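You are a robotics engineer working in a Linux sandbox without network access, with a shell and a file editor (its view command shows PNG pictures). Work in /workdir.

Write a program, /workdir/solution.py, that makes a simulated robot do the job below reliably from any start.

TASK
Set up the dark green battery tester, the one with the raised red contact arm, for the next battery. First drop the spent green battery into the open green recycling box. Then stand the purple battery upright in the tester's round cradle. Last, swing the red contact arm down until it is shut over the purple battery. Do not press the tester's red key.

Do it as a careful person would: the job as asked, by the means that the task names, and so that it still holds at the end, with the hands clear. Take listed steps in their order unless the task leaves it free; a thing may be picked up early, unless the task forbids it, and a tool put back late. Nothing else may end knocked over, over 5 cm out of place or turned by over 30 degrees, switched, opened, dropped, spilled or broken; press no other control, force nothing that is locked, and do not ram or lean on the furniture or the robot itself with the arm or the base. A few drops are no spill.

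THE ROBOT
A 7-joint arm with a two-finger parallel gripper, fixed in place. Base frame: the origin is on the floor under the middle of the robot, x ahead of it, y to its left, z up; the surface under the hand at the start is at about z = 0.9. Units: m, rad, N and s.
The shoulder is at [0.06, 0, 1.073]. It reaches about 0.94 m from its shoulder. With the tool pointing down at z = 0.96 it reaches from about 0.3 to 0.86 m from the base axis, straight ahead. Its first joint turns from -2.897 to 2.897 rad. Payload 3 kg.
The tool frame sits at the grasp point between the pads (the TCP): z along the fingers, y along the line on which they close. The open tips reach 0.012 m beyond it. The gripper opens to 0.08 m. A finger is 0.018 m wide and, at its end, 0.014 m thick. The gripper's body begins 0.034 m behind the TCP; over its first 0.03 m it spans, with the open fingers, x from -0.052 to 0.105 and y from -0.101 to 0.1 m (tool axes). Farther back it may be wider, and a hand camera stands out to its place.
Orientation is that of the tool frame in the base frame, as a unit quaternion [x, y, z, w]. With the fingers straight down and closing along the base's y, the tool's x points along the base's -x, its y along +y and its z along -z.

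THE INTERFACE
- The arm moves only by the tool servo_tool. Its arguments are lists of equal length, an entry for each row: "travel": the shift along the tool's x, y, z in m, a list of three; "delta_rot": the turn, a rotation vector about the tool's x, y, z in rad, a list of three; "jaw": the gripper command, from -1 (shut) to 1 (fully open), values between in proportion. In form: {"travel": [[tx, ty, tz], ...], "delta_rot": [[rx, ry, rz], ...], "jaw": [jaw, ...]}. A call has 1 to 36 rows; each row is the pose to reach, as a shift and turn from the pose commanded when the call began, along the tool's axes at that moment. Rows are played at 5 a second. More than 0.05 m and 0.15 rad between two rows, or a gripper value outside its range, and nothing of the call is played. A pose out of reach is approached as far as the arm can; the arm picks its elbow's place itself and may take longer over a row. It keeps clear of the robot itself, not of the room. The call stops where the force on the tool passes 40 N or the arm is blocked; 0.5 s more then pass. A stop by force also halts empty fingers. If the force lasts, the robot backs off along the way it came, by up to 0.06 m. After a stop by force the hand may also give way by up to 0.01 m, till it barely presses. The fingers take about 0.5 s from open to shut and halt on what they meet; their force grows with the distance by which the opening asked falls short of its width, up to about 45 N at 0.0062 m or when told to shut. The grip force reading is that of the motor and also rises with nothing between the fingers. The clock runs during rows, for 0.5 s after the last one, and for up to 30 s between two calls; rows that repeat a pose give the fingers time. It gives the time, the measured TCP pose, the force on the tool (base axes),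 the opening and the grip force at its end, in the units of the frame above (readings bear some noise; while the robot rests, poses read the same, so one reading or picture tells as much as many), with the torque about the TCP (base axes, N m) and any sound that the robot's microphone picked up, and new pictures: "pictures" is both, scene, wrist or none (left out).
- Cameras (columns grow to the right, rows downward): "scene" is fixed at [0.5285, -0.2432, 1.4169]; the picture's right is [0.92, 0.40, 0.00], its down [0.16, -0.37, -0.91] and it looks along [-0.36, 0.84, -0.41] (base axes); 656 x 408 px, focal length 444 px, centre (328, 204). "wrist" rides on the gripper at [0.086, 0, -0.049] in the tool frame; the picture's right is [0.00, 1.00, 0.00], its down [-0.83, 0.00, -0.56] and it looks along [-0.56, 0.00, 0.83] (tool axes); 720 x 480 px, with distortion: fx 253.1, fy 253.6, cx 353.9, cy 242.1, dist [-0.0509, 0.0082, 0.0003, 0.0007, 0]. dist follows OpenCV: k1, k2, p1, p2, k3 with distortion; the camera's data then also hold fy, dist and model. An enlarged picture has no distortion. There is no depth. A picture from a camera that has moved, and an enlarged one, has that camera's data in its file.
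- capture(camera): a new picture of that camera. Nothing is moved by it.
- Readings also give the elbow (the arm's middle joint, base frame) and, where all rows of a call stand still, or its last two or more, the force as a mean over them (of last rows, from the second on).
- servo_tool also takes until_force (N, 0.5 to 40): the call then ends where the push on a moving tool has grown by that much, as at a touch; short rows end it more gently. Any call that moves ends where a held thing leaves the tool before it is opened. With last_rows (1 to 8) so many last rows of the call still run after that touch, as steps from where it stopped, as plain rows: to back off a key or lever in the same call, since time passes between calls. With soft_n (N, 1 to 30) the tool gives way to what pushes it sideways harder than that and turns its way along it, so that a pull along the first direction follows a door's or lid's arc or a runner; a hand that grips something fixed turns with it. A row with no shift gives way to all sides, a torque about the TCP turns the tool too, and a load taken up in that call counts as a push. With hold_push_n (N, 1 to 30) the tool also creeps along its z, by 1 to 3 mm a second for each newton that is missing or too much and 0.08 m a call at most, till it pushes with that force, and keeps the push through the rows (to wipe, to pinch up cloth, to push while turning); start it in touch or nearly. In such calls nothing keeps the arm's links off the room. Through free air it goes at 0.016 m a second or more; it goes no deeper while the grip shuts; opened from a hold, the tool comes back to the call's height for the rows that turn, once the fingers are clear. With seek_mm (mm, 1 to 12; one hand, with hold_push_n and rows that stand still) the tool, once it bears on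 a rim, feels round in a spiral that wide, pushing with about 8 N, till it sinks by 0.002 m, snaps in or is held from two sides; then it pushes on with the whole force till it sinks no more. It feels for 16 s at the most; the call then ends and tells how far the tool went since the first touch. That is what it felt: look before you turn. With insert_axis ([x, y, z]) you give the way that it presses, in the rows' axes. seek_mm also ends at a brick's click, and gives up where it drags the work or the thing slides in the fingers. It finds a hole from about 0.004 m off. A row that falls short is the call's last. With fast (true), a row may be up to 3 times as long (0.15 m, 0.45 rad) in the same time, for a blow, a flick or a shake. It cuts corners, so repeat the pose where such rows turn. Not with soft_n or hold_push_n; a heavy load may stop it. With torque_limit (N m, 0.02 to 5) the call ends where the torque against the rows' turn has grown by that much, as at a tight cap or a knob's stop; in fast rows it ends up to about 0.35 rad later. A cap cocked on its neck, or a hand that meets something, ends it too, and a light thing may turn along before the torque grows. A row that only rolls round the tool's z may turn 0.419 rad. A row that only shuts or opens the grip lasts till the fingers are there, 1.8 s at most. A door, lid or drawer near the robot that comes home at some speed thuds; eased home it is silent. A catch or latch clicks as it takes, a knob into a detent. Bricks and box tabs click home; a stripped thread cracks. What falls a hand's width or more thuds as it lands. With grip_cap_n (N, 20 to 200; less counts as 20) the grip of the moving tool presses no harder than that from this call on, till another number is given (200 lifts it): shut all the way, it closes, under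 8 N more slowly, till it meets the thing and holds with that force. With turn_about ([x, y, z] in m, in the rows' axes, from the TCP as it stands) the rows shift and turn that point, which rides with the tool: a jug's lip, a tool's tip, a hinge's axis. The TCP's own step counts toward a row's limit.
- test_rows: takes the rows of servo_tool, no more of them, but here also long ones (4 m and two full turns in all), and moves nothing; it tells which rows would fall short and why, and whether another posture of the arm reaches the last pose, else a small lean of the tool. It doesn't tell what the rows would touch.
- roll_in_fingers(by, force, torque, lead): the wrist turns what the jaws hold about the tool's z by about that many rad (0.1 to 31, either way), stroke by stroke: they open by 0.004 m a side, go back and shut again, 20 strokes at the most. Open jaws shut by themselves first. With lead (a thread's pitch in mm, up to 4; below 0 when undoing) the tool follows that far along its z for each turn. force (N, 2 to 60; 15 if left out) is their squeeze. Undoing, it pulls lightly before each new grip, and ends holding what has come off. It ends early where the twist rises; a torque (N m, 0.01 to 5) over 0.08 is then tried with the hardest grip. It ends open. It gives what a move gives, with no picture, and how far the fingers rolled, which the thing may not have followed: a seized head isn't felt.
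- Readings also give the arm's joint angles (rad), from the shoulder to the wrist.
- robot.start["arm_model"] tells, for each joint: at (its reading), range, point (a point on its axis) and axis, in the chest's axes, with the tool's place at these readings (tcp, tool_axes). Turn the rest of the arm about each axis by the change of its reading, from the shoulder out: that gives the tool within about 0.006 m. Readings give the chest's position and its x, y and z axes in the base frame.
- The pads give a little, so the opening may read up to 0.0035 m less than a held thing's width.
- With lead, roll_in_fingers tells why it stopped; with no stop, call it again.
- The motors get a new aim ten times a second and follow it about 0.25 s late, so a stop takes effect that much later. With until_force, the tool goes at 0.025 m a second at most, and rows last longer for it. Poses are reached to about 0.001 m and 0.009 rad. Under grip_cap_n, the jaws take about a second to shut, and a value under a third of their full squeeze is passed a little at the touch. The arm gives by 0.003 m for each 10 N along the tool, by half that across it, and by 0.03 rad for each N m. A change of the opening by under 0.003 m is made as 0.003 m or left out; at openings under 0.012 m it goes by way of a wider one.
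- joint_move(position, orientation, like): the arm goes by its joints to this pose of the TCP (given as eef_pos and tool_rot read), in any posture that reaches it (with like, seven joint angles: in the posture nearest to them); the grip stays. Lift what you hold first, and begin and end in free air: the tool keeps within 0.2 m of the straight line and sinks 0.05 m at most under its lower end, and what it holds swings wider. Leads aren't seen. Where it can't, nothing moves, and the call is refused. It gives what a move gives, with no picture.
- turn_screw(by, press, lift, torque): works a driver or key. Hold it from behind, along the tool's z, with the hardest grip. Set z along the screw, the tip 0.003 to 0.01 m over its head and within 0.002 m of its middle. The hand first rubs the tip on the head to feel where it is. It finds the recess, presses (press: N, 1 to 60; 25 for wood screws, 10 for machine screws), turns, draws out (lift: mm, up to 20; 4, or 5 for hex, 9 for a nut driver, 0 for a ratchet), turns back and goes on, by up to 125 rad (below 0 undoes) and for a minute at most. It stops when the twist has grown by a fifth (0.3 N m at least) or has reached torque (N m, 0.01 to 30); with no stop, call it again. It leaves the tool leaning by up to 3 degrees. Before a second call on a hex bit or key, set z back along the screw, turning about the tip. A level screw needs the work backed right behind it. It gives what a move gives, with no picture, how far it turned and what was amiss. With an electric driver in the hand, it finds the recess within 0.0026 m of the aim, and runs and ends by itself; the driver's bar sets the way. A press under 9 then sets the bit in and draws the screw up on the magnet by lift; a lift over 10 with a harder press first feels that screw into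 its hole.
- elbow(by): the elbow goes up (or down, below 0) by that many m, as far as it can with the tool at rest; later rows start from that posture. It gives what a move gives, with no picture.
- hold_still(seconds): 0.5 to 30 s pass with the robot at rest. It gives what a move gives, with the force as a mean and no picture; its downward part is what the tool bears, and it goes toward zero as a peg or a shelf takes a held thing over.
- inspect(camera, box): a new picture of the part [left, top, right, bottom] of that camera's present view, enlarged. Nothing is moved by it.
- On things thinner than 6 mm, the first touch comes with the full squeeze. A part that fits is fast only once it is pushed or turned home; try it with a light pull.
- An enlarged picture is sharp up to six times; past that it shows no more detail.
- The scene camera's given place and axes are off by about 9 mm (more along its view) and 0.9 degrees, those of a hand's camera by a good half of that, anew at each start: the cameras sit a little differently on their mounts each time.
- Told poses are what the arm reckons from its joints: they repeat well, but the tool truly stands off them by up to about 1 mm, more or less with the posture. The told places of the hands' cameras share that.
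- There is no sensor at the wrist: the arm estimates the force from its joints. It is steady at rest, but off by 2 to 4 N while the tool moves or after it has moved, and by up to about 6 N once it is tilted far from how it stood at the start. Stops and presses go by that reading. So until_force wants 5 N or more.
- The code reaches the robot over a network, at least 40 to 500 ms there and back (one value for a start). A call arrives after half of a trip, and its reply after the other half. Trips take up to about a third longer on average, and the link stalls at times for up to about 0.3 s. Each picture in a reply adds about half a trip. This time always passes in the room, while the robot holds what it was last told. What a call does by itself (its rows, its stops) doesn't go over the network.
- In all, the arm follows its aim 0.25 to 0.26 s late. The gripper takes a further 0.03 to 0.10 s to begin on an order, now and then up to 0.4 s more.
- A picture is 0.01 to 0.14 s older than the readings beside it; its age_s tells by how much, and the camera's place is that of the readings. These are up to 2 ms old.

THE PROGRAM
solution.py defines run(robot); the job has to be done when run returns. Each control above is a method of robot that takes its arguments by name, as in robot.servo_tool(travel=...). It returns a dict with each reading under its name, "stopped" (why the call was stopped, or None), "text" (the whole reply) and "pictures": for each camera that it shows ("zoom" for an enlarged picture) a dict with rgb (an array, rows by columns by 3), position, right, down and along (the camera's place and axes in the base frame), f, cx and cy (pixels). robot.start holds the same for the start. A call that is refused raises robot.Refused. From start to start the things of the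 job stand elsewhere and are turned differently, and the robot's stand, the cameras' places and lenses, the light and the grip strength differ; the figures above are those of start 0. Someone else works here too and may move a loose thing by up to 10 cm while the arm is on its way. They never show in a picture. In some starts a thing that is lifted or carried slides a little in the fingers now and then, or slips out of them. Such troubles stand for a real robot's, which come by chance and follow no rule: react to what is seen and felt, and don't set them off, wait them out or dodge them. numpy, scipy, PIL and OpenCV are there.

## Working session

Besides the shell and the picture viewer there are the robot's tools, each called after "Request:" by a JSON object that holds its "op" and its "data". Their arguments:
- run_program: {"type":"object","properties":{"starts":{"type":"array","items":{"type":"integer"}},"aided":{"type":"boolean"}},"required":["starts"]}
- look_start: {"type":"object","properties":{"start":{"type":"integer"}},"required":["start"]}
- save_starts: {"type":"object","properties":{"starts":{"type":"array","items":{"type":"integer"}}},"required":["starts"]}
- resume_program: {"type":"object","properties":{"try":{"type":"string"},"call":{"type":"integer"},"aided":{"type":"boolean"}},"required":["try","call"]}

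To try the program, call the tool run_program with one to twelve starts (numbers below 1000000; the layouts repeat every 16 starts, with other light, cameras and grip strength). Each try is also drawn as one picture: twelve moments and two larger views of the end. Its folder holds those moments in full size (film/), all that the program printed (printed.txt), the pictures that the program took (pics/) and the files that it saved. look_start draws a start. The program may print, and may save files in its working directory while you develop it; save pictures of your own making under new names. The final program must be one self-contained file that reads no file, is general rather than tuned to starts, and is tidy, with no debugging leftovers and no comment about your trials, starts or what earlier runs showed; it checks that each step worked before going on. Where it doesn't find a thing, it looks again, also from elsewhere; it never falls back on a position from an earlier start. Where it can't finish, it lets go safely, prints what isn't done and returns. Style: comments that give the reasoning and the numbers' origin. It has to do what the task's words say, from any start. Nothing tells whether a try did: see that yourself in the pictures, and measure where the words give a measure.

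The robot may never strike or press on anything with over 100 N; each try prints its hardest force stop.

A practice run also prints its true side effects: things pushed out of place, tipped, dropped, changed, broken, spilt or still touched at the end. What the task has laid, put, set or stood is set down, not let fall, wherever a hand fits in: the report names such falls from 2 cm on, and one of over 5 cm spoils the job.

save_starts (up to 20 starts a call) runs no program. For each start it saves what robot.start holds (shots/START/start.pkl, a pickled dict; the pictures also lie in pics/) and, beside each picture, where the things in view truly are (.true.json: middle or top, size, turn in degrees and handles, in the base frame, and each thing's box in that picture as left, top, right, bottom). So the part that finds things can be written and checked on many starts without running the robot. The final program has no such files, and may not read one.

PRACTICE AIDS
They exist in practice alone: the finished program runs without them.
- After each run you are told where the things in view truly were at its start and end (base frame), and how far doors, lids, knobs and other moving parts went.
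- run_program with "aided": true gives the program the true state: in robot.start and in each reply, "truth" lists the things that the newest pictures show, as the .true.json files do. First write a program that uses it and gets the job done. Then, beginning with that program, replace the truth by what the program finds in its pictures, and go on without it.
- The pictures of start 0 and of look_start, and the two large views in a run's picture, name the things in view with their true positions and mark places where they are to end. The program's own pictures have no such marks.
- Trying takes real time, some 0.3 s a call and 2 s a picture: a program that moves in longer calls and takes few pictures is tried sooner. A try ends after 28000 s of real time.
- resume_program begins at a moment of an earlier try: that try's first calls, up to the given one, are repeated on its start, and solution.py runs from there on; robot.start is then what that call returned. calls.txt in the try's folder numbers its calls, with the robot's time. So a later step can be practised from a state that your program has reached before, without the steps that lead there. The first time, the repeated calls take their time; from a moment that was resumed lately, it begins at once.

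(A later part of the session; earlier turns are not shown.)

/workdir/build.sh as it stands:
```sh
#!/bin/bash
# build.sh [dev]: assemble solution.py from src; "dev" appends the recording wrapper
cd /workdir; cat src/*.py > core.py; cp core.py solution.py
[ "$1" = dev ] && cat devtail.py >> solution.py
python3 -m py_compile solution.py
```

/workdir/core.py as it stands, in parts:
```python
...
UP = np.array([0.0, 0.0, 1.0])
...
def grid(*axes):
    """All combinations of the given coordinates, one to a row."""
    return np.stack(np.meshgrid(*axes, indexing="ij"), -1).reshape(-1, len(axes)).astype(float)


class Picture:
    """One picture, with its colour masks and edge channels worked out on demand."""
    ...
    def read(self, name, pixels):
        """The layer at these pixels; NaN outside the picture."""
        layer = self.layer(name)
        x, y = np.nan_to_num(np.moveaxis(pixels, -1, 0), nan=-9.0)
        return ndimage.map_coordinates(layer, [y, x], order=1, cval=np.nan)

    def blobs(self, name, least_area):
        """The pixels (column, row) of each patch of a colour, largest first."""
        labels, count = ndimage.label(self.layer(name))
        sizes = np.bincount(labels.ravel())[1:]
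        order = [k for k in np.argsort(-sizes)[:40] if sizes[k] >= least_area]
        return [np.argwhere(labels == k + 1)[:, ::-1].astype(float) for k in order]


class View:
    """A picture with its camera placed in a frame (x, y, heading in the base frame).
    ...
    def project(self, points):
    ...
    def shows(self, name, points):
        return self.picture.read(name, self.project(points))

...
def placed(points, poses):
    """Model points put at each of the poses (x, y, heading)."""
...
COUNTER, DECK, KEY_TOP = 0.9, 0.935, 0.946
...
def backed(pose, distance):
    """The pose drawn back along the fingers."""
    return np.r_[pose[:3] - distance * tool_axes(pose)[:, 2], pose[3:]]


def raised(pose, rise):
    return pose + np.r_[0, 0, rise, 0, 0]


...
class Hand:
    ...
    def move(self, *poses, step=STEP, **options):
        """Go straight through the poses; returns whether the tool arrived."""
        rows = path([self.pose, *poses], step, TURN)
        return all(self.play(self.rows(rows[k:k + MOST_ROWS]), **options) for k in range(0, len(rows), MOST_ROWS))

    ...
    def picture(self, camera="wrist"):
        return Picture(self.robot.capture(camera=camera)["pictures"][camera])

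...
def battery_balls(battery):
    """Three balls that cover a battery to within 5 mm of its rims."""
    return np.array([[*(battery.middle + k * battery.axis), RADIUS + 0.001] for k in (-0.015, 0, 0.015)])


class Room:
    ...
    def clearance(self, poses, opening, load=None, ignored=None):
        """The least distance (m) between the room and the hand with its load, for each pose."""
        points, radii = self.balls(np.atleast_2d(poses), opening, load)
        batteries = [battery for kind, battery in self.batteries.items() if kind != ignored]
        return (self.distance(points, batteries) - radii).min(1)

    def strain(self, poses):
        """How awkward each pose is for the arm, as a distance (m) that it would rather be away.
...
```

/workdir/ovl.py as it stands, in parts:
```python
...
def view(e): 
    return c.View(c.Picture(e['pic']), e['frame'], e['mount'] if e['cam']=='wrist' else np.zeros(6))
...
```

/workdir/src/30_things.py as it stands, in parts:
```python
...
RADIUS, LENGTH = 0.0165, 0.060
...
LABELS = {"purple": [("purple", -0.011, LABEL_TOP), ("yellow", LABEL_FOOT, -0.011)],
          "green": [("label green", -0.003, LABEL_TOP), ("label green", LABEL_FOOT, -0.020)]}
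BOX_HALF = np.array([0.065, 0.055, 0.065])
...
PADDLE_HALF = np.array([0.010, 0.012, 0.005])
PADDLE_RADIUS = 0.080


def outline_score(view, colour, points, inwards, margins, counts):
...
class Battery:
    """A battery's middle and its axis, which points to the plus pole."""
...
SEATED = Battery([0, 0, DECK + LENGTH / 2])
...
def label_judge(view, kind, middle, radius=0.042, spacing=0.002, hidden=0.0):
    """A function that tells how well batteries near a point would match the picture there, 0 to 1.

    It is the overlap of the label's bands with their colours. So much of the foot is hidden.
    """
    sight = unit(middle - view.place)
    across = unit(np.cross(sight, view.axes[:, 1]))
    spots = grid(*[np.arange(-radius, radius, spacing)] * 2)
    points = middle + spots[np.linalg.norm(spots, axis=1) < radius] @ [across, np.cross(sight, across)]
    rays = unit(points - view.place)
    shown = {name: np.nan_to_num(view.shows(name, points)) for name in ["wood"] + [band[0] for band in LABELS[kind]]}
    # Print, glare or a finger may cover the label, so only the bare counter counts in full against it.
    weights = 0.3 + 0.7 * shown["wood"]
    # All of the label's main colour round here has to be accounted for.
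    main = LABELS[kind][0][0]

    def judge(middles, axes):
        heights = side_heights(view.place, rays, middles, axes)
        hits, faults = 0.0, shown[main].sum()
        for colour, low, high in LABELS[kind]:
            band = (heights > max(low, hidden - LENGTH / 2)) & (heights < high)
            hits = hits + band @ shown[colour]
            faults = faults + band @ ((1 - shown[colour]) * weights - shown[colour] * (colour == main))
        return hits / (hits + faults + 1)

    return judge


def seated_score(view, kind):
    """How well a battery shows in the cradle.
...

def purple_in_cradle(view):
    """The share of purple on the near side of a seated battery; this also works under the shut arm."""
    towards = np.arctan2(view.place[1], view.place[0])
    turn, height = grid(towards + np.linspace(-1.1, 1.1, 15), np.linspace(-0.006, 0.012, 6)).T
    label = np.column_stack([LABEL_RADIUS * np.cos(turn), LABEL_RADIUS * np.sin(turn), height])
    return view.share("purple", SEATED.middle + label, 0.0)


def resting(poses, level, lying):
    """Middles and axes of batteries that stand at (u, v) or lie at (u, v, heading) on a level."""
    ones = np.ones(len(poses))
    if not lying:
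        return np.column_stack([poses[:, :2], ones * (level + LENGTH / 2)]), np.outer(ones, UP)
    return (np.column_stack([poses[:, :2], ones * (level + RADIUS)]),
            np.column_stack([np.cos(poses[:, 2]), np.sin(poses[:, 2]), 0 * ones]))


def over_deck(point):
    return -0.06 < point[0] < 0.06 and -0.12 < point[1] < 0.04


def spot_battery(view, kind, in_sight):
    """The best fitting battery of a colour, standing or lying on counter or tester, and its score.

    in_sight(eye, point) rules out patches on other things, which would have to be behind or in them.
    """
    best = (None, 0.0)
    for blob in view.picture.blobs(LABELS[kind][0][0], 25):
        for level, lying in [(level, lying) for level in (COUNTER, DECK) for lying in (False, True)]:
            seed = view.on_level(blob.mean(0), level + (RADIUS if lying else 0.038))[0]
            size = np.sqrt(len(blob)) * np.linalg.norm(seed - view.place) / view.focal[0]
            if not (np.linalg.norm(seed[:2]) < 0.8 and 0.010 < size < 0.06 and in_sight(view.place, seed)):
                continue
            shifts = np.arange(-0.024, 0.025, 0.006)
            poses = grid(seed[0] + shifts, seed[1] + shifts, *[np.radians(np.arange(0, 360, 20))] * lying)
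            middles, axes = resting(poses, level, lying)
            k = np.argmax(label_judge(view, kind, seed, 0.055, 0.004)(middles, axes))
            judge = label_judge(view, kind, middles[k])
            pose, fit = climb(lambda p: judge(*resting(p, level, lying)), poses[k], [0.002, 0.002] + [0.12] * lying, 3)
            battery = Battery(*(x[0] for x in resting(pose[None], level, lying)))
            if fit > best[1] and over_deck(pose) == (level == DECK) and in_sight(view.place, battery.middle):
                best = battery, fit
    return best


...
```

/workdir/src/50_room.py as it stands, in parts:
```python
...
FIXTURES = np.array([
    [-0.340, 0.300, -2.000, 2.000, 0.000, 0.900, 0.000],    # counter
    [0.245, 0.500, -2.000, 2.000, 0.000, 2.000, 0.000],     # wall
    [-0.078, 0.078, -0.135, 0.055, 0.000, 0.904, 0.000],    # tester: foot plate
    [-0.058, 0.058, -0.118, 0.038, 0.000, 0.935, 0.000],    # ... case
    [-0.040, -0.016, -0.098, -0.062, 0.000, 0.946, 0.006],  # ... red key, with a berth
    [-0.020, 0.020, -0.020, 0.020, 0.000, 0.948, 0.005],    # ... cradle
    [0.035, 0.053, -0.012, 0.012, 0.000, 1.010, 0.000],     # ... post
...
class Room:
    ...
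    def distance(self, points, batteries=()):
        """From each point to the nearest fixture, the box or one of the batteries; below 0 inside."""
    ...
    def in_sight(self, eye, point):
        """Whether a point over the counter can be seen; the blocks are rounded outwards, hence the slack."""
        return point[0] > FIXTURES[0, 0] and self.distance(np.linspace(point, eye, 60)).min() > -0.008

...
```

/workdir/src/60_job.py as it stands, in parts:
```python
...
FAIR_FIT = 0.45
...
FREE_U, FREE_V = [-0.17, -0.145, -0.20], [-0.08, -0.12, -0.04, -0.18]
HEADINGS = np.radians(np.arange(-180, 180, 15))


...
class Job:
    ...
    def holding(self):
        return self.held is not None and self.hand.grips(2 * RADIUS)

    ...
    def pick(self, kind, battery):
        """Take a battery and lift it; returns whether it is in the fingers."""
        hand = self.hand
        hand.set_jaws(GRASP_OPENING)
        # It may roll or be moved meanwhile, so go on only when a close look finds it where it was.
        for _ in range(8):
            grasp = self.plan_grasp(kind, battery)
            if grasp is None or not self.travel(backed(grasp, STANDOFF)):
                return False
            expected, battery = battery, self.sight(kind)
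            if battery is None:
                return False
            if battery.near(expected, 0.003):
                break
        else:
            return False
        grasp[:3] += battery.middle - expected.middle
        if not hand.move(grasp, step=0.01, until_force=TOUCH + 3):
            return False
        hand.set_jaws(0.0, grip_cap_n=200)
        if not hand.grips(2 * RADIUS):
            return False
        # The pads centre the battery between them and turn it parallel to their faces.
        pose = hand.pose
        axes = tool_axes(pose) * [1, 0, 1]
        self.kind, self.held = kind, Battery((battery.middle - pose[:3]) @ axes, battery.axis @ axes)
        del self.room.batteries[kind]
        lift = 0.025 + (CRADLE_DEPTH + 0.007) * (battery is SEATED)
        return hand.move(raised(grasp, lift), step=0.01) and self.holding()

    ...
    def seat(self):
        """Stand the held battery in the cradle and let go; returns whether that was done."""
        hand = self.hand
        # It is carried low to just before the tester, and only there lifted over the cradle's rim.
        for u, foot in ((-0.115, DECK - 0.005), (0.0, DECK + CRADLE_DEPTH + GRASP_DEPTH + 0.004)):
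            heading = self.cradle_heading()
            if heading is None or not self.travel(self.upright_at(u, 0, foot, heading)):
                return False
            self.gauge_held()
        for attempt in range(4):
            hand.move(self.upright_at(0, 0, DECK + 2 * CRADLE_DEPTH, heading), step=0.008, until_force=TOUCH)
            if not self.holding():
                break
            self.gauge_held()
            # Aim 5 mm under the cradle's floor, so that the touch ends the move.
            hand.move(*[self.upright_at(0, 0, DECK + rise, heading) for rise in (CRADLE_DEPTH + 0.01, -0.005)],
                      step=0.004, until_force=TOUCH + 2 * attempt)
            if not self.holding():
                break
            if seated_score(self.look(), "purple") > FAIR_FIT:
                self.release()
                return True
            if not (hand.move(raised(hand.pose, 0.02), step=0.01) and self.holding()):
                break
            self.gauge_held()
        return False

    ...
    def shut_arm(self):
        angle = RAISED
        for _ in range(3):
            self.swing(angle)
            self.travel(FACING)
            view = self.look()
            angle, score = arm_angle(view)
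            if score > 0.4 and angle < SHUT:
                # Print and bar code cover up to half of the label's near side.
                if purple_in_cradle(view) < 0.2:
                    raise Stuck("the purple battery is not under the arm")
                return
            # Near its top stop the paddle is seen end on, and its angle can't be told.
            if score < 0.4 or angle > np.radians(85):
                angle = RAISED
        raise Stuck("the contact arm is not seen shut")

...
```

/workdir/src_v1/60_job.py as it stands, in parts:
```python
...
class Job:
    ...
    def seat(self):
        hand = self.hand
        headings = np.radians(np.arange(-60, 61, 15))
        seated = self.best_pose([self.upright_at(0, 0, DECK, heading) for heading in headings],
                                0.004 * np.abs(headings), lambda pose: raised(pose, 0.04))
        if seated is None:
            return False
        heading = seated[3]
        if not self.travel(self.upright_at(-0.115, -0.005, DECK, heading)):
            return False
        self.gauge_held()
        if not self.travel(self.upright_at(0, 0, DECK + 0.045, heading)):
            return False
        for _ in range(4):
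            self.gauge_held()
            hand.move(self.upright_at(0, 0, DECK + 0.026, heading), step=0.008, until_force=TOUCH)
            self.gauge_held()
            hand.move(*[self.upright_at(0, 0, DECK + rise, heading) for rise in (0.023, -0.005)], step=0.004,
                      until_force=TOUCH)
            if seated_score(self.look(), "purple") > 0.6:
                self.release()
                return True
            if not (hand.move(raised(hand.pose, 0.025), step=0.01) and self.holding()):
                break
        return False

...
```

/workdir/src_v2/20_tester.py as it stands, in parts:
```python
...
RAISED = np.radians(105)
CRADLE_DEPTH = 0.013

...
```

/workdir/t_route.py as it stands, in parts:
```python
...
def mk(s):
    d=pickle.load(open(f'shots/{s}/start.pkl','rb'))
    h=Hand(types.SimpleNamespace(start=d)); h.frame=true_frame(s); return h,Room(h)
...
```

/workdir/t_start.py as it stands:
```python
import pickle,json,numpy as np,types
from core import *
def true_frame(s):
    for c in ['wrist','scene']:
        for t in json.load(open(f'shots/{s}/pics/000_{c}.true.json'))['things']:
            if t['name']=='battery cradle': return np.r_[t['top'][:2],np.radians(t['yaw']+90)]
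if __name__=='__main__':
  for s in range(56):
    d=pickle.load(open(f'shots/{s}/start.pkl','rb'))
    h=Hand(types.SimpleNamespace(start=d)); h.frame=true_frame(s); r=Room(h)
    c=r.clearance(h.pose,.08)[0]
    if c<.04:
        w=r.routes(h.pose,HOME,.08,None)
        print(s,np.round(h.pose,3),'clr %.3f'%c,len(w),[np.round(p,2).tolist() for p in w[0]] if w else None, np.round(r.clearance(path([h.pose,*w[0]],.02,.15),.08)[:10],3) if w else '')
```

View /workdir/v/a.png

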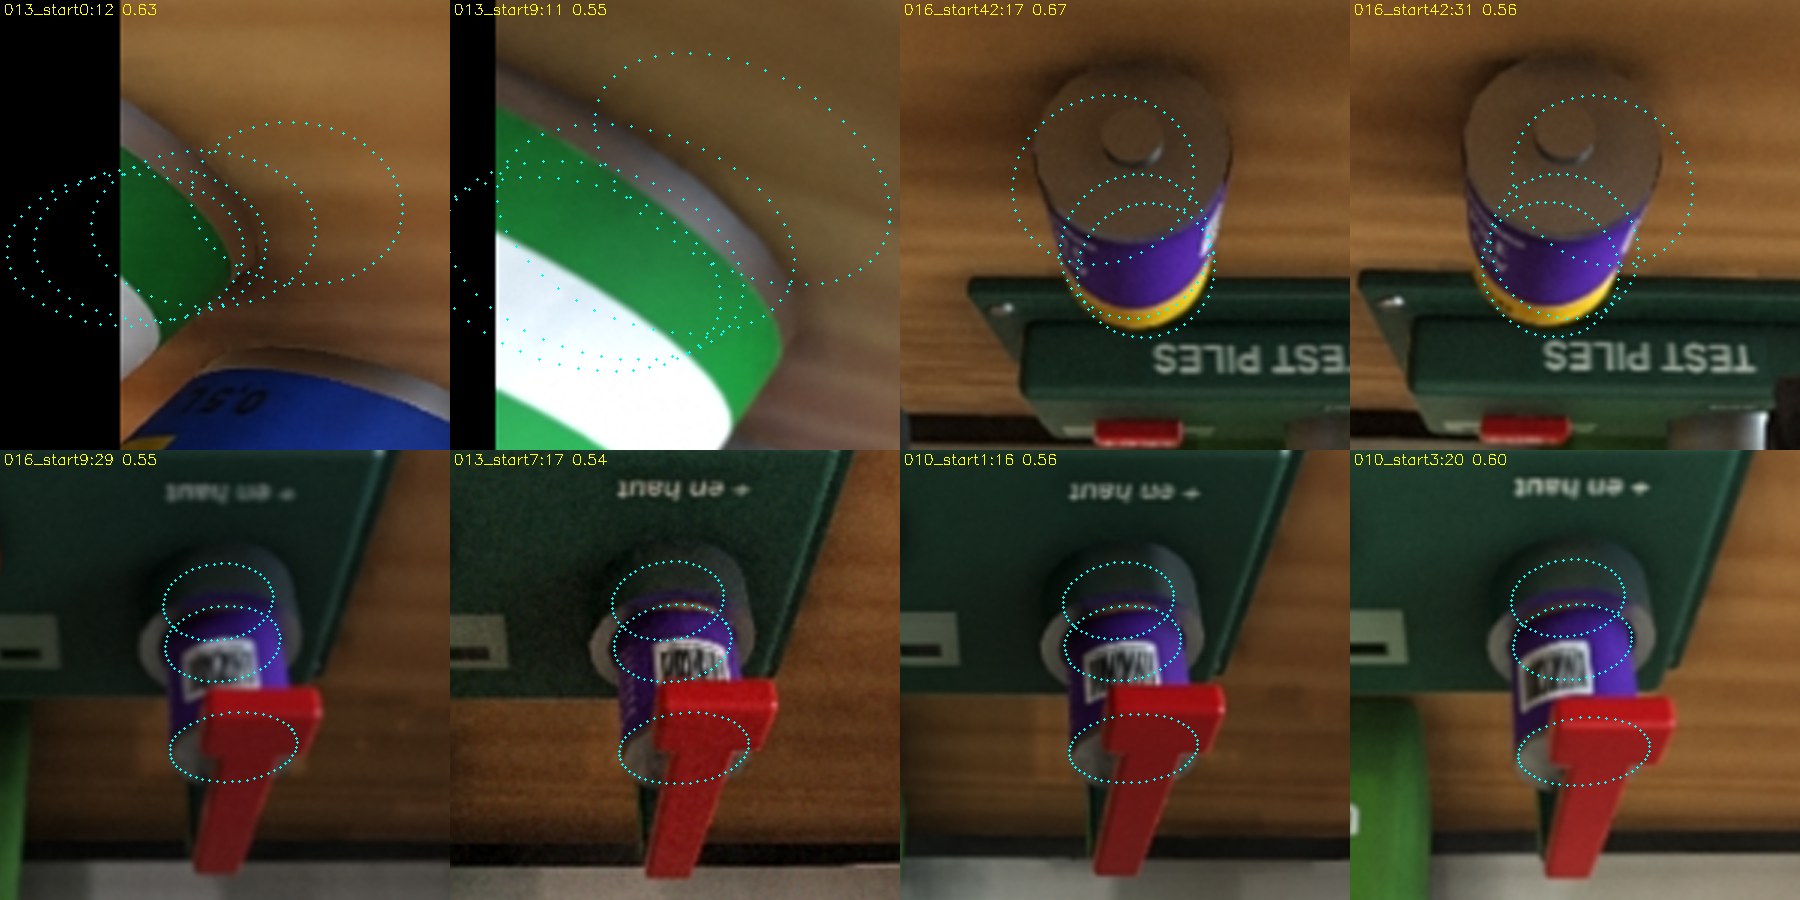

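```bash
cd /workdir && python3 - <<'E'
import pickle,cv2,numpy as np
from core import *
ims=[]
for run,k in (('016_start4',11),('016_start154',13),('016_start42',14),('016_start9',8),('016_start122',8),('016_start298',11)):
    L=pickle.load(open(f'runs/{run}/log.pkl','rb')); e=L[k]; v=View(Picture(e['pic']),L[-1]['frame'],L[-1]['mount'])
    c=v.project(np.array([0,0,.95])); Z=.0
    Z=600/(0.09*v.focal[0]/np.linalg.norm(v.place-[0,0,.95])); M=np.array([[Z,0,300-Z*c[0]],[0,Z,300-Z*c[1]]])
    im=cv2.warpAffine(np.clip(e['pic']['rgb'][...,::-1]*1.8,0,255).astype(np.uint8),M,(600,600),flags=cv2.INTER_CUBIC)
    t=np.linspace(0,6.28,40)
    for z,r,col in ((.955,.0235,(255,255,0)),(.955,.0185,(255,255,0)),(.935,.0235,(0,0,255))):
        for q in v.project(np.c_[r*np.cos(t),r*np.sin(t),z+0*t]): cv2.circle(im,tuple(np.round(M@[*q,1]).astype(int).tolist()),1,col,-1)
    ims.append(im)
cv2.imwrite('v/a.png',np.vstack([np.hstack(ims[:3]),np.hstack(ims[3:])]))
E
```

```text
(no output)
```

View /workdir/v/a.png

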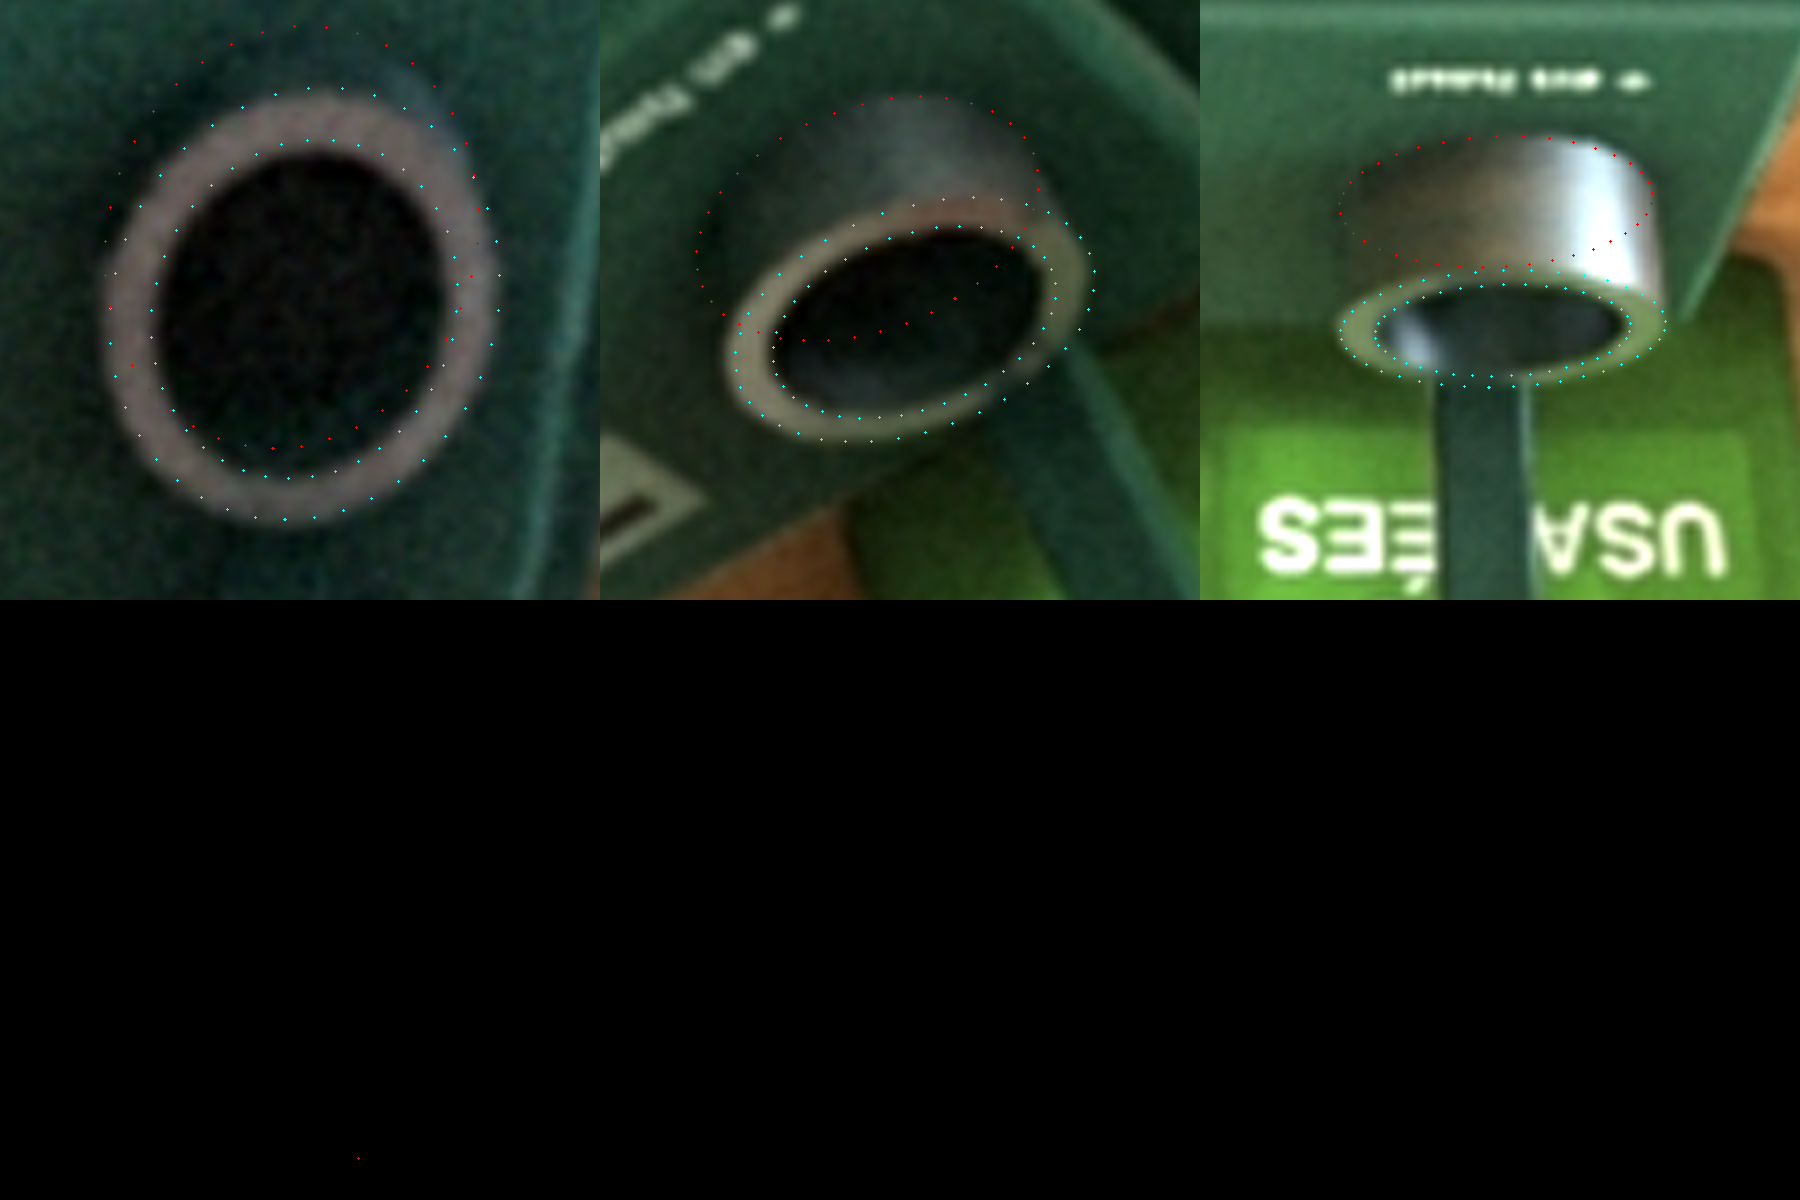

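```bash
cd /workdir && python3 - <<'E'
p='src/20_tester.py'; s=open(p).read()
s=s.replace("CRADLE_DEPTH = 0.013","CRADLE_DEPTH = 0.020"); open(p,'w').write(s)
p='src/50_room.py'; s=open(p).read()
s=s.replace("[-0.020, 0.020, -0.020, 0.020, 0.000, 0.948, 0.005],","[-0.019, 0.019, -0.019, 0.019, 0.000, 0.950, 0.005],"); open(p,'w').write(s)
p='src/60_job.py'; s=open(p).read()
s=s.replace("lift = 0.025 + (CRADLE_DEPTH + 0.007) * (battery is SEATED)","lift = 0.025 + CRADLE_DEPTH * (battery is SEATED)")
s=s.replace("DECK + 2 * CRADLE_DEPTH, heading)","DECK + CRADLE_DEPTH + 0.008, heading)").replace("(CRADLE_DEPTH + 0.01, -0.005)","(CRADLE_DEPTH + 0.004, -0.005)")
s=s.replace("hand.move(raised(hand.pose, 0.02), step=0.01) and self.holding()","hand.move(raised(hand.pose, 0.025), step=0.01) and self.holding()")
s=s.replace('''                # Print and bar code cover up to half of the label's near side.
                if purple_in_cradle(view) < 0.2:''','''                # The paddle hides part of the label.
                if seated_score(view, "purple") < FAIR_FIT - 0.1:''')
open(p,'w').write(s)
p='src/30_things.py'; s=open(p).read()
a=s.index('def purple_in_cradle'); b=s.index('def resting'); s=s[:a]+s[b:]
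s=s.replace('''    shown = {name: np.nan_to_num(view.shows(name, points)) for name in ["wood"] + [band[0] for band in LABELS[kind]]}
    # Print, glare or a finger may cover the label, so only the bare counter counts in full against it.
    weights = 0.3 + 0.7 * shown["wood"]''','''    shown = {colour: np.nan_to_num(view.shows(colour, points)) for colour, _, _ in LABELS[kind]}
    # Print, glare or a finger may cover the label; only bare counter and the picture's edge count in full.
    weights = 0.3 + 0.7 * np.nan_to_num(view.shows("wood", points), nan=1.0)''')
s=s.replace("level + (RADIUS if lying else 0.038))","level + (0.024 if lying else 0.038))")
s=s.replace("shifts = np.arange(-0.024, 0.025, 0.006)\n            poses = grid(seed[0] + shifts, seed[1] + shifts, *[np.radians(np.arange(0, 360, 20))] * lying)","shifts = np.arange(-0.025, 0.026, 0.005)\n            poses = grid(seed[0] + shifts, seed[1] + shifts, *[HEADINGS] * lying)")
s=s.replace("PADDLE_RADIUS = 0.080\n","PADDLE_RADIUS = 0.080\nHEADINGS = np.radians(np.arange(-180, 180, 15))\n")
s=s.replace("if not (np.linalg.norm(seed[:2]) < 0.8 and 0.010 < size < 0.06 and in_sight(view.place, seed)):","if not (0.010 < size < 0.06 and in_sight(view.place, seed)):")
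open(p,'w').write(s)
p='src/60_job.py'; s=open(p).read()
s=s.replace("HEADINGS = np.radians(np.arange(-180, 180, 15))\n",""); open(p,'w').write(s)
p='src/50_room.py'; s=open(p).read()
s=s.replace('''        """Whether a point over the counter can be seen; the blocks are rounded outwards, hence the slack."""
        return point[0] > FIXTURES[0, 0] and self.distance(np.linspace(point, eye, 60)).min() > -0.008''','''        """Whether a point lies over the counter between tins and machine, with nothing before it."""
        # The blocks are rounded outwards, hence the slack.
        return (-0.34 < point[0] < 0.245 and -0.48 < point[1] < 0.4
                and self.distance(np.linspace(point, eye, 60)).min() > -0.008)''')
open(p,'w').write(s)
E
./build.sh dev; python3 t_bat.py 016 013 010 008
```

```text
876 time max 0.5 mean 0.11
green bins of .1
 seated score, a battery in cradle [36  0  0  7  8 22 28 67 33  0]  none [237   0   0   0   0   0   0   0   0   0]
 err 0 0.003 [0 0 0 1 0 1 7 4 3 0]
 err 0.003 0.006 [0 0 0 1 0 0 0 0 0 0]
 err 0.006 0.012 [0 0 0 0 0 0 0 0 0 0]
 err 0.012 0.04 [0 0 1 4 0 0 0 0 0 0]
 err 0.04 8 [ 0  0 14  6  2  0  0  0  0  0]
purple bins of .1
 seated score, a battery in cradle [168   0   0   0   0   3   7  13  10   0]  none [237   0   0   0   0   0   0   0   0   0]
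 err 0 0.003 [  0   0   1   0   2   0  13  19 114  72]
 err 0.003 0.006 [0 0 0 0 1 0 0 3 2 4]
 err 0.006 0.012 [0 0 0 0 0 0 0 0 0 0]
 err 0.012 0.04 [0 3 0 1 0 1 3 0 0 0]
 err 0.04 8 [0 0 0 0 0 0 0 0 0 0]
   016_start122 3 0.69 err 0.028 tilt 0 got [-0.278 -0.237  0.916] 1.6 d 0.42
   016_start9 3 0.63 err 0.036 tilt 0 got [-0.28  -0.348  0.916] 1.6 d 0.51
   013_start9 2 0.62 err 0.034 tilt 0 got [-0.277 -0.351  0.916] 1.6 d 0.51
   008_start1 17 0.50 err 0.019 tilt 90 got [-0.142 -0.098  0.93 ] 0.0 d 0.17
```

```bash
cd /workdir && python3 ovb.py 016_start122:3:purple 016_start9:3:purple 013_start9:2:purple 008_start1:17:purple $(python3 -c "
import pickle
R=pickle.load(open('/workdir/bat.pkl','rb'))
print(*['%s:%d:green'%(r[0],r[1]) for r in R if r[2]=='green' and r[3]<.3 and r[6]<.04 and r[5]<.6][:8])")
```

```text
(no output)
```

View /workdir/v/a.png

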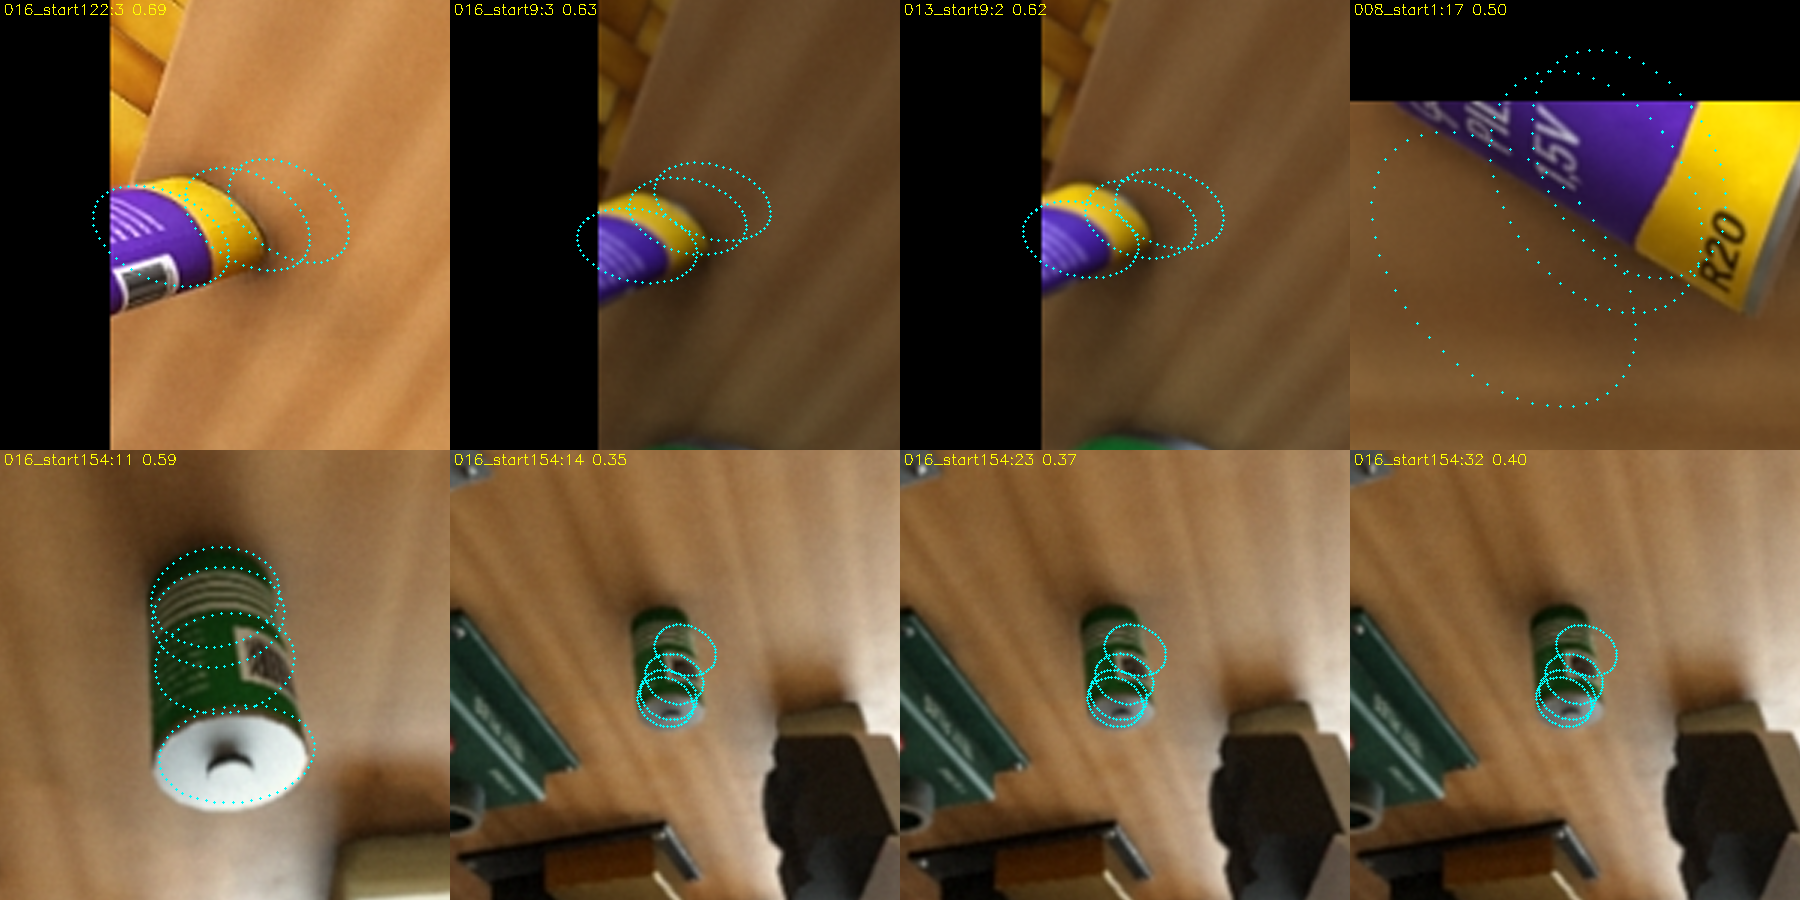

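```bash
cd /workdir && python3 - <<'E'
p='src/30_things.py'; s=open(p).read()
s=s.replace('''    for blob in view.picture.blobs(LABELS[kind][0][0], 25):
''','''    for blob in view.picture.blobs(LABELS[kind][0][0], 25):
        # Cut off by the picture's edge, a standing battery passes for a lying one.
        if blob.min() < 1 or blob[:, 0].max() > view.picture.rgb.shape[1] - 2:
            continue
''')
s=s.replace('''    # Print, glare or a finger may cover the label; only bare counter and the picture's edge count in full.
    weights = 0.3 + 0.7 * np.nan_to_num(view.shows("wood", points), nan=1.0)''','''    # Print, glare or a finger may cover the label, so only the bare counter counts in full against it.
    weights = 0.3 + 0.7 * np.nan_to_num(view.shows("wood", points))''')
open(p,'w').write(s)
E
./build.sh dev; cat > t_map.py <<'E'
import sys,cv2
from t_route import *
from multiprocessing import Pool
def sets(b):
    m=b.middle+.003*UP
    o=grid([0,np.pi],[0,.25,-.25,-.5],[0,.012,-.012])
    yield [np.r_[m+s*b.axis,b.heading+t,l] for t,l,s in o],.062
    o=grid([0,np.pi],[0,.35,-.35],[0,.25,.5,-.25,-.5,-.75,-1.],[0,.018,-.018])
    yield [np.r_[m+s*b.axis+.004*UP,b.heading+t+k,l] for t,k,l,s in o],.05
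    o=grid([-np.pi/2,np.pi/2],[0,.2,-.2],[0,.25,.5,.75,1,-.25,-.5,-.75,-1.])
    yield [np.r_[m+.002*UP,b.heading+t+k,l] for t,k,l in o],.08
def one(a):
    u,v,hd=a
    lev=DECK if over_deck((u,v)) else COUNTER
    b=Battery([u,v,lev+RADIUS],[np.cos(hd),np.sin(hd),0])
    if (r.distance(battery_balls(b)[:,:3])).min()<.011: return -1
    for k,(P,op) in enumerate(sets(b)):
        P=np.array(P); B=np.array([backed(p,.055) for p in P])
        g=np.minimum(r.clearance(P,op),r.clearance(B,op)); s=np.maximum(r.strain(P),r.strain(B))
        if np.any((g>.001)&(s<.14)): return k
    return 3
ims=[]
for s,box in ((4,[.145,-.165,1.57]),(0,[.146,.005,1.6]),(1,[.15,-.08,1.57])):
    h,r=mk(s); r.box=np.array(box)
    A=grid(np.arange(-.16,.21,.025),np.arange(-.26,.19,.025),np.radians([0,45,90,135]))
    R=Pool(2).map(one,A)
    im=np.full((700,600,3),255,np.uint8); px=lambda u,v:(int(300-1200*(v+.04)),int(330-1200*u))
    for f in FIXTURES[2:]:
        if f[4]<1.1: cv2.rectangle(im,px(f[0],f[2]),px(f[1],f[3]),(150,150,150))
    cv2.polylines(im,[np.array([px(*p[:2]) for p in placed(np.array([[-1,-1,0],[1,-1,0],[1,1,0],[-1,1,0]])*BOX_HALF,r.box)[0]])],True,(0,150,0))
    for (u,v,hd),k in zip(A,R):
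        if k>=0: d=.01*np.array([np.cos(hd),np.sin(hd)]); cv2.line(im,px(*((u,v)-d)),px(*((u,v)+d)),[(0,170,0),(255,120,0),(0,200,230),(0,0,255)][k],2)
    ims.append(im)
cv2.imwrite('v/a.png',np.hstack(ims))
E
time python3 t_map.py
```

```text
real	1m26.413s
user	2m27.440s
sys	0m11.051s
```

View /workdir/v/a.png

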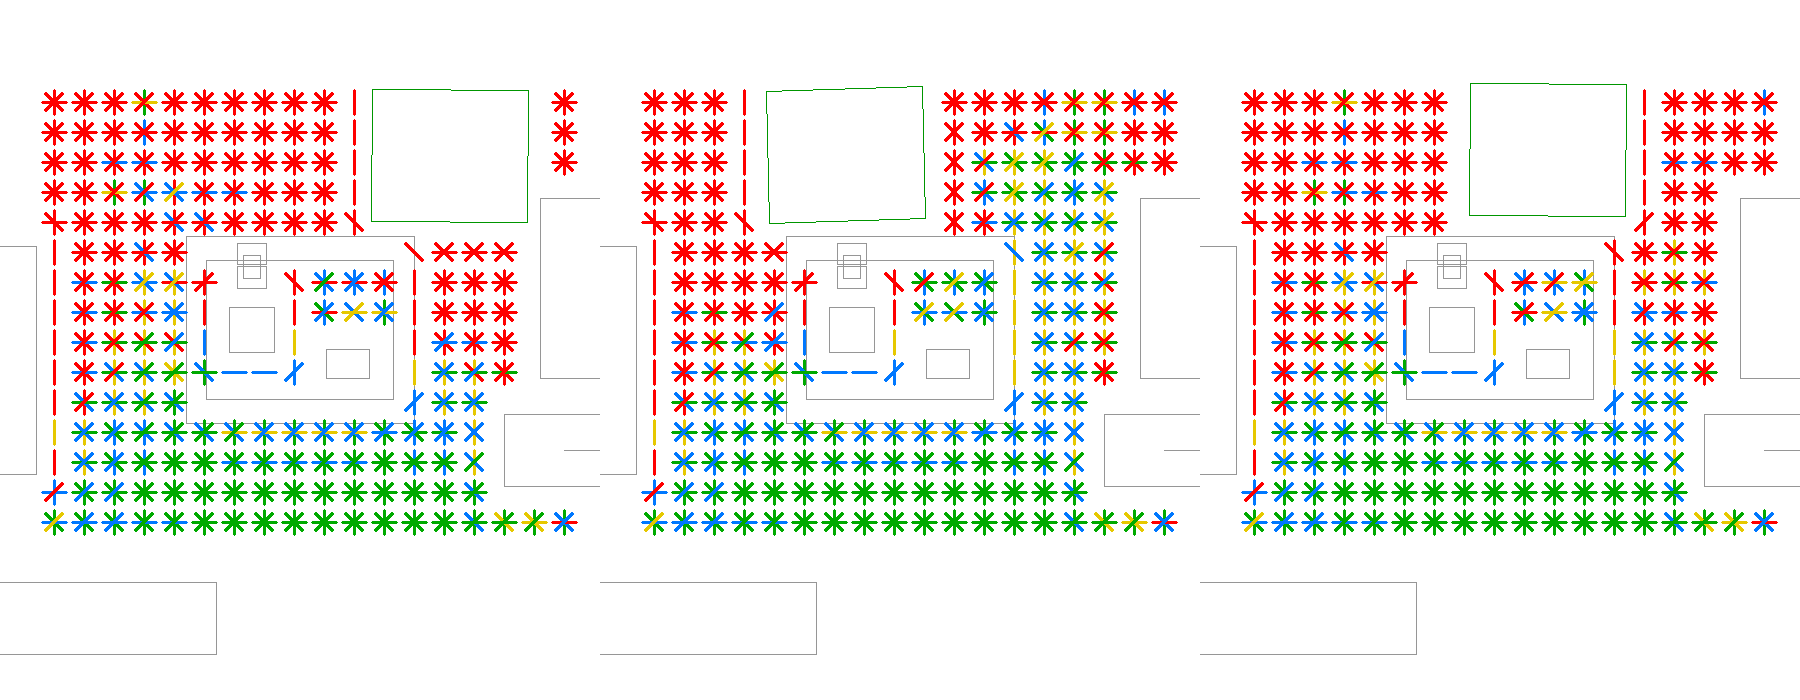

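```bash
cd /workdir && cat > fk.py <<'E'
import pickle,numpy as np
from scipy.spatial.transform import Rotation as Ro
M=pickle.load(open('shots/154/start.pkl','rb'))['arm_model']
def fk(q):
    P=np.array(M['point']+[M['tcp']],float); A=np.array(M['axis']+list(M['tool_axes']),float)
    for k in range(7):
        R=Ro.from_rotvec(A[k]/np.linalg.norm(A[k])*(q[k]-M['at'][k])); P[k+1:]=R.apply(P[k+1:]-P[k])+P[k]; A[k+1:]=R.apply(A[k+1:])
    return P+[0,0,1.073],A
if __name__=='__main__':
    for a,b in (([-1.068,-0.182,2.251,1.763,0.148,1.265,-1.117],[1.208,0.117,0.044,1.766,-0.003,1.253,-1.016]),):
        for t in np.linspace(0,1,9):
            P,A=fk(np.array(a)*(1-t)+t*np.array(b)); print(np.round(P[-1],3),np.round(P[3],3))
E
python3 fk.py; python3 - <<'E'
import pickle,glob,numpy as np
print([(int(f.split('/')[1]),np.round(pickle.load(open(f,'rb'))['joint angles'],1).tolist()) for f in glob.glob('shots/*/start.pkl') if abs(pickle.load(open(f,'rb'))['joint angles'][2])>.8])
from t_route import *
for s in range(16): print(s,np.round(mk(s)[0].shoulder,2),end='; ')
E
```

```text
[0.25  0.567 1.13 ] [0.064 0.126 1.374]
[0.245 0.564 1.165] [0.059 0.109 1.381]
[0.243 0.56  1.191] [0.06  0.093 1.386]
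[0.244 0.556 1.206] [0.068 0.082 1.389]
[0.247 0.555 1.209] [0.078 0.077 1.39 ]
[0.251 0.556 1.199] [0.089 0.078 1.389]
[0.252 0.56  1.18 ] [0.098 0.086 1.386]
[0.252 0.564 1.156] [0.102 0.098 1.382]
[0.249 0.568 1.131] [0.099 0.112 1.377]
[(362, [1.0, 1.4, 2.5, 1.7, -1.1, 2.4, -3.3]), (154, [0.7, 0.9, 2.1, 1.6, -0.8, 2.0, -3.6])]
0 [-0.53 -0.23  1.07]; 1 [-0.53 -0.23  1.07]; 2 [-0.53 -0.23  1.07]; 3 [-0.58 -0.23  1.07]; 4 [-0.53 -0.23  1.07]; 5 [-0.56 -0.14  1.07]; 6 [-0.53 -0.23  1.07]; 7 [-0.53 -0.23  1.07]; 8 [-0.53 -0.23  1.07]; 9 [-0.53 -0.18  1.07]; 10 [-0.62  0.1   1.07]; 11 [-0.53 -0.18  1.07]; 12 [-0.58 -0.23  1.07]; 13 [-0.53 -0.23  1.07]; 14 [-0.53 -0.28  1.07]; 15 [-0.53 -0.23  1.07]; 
```

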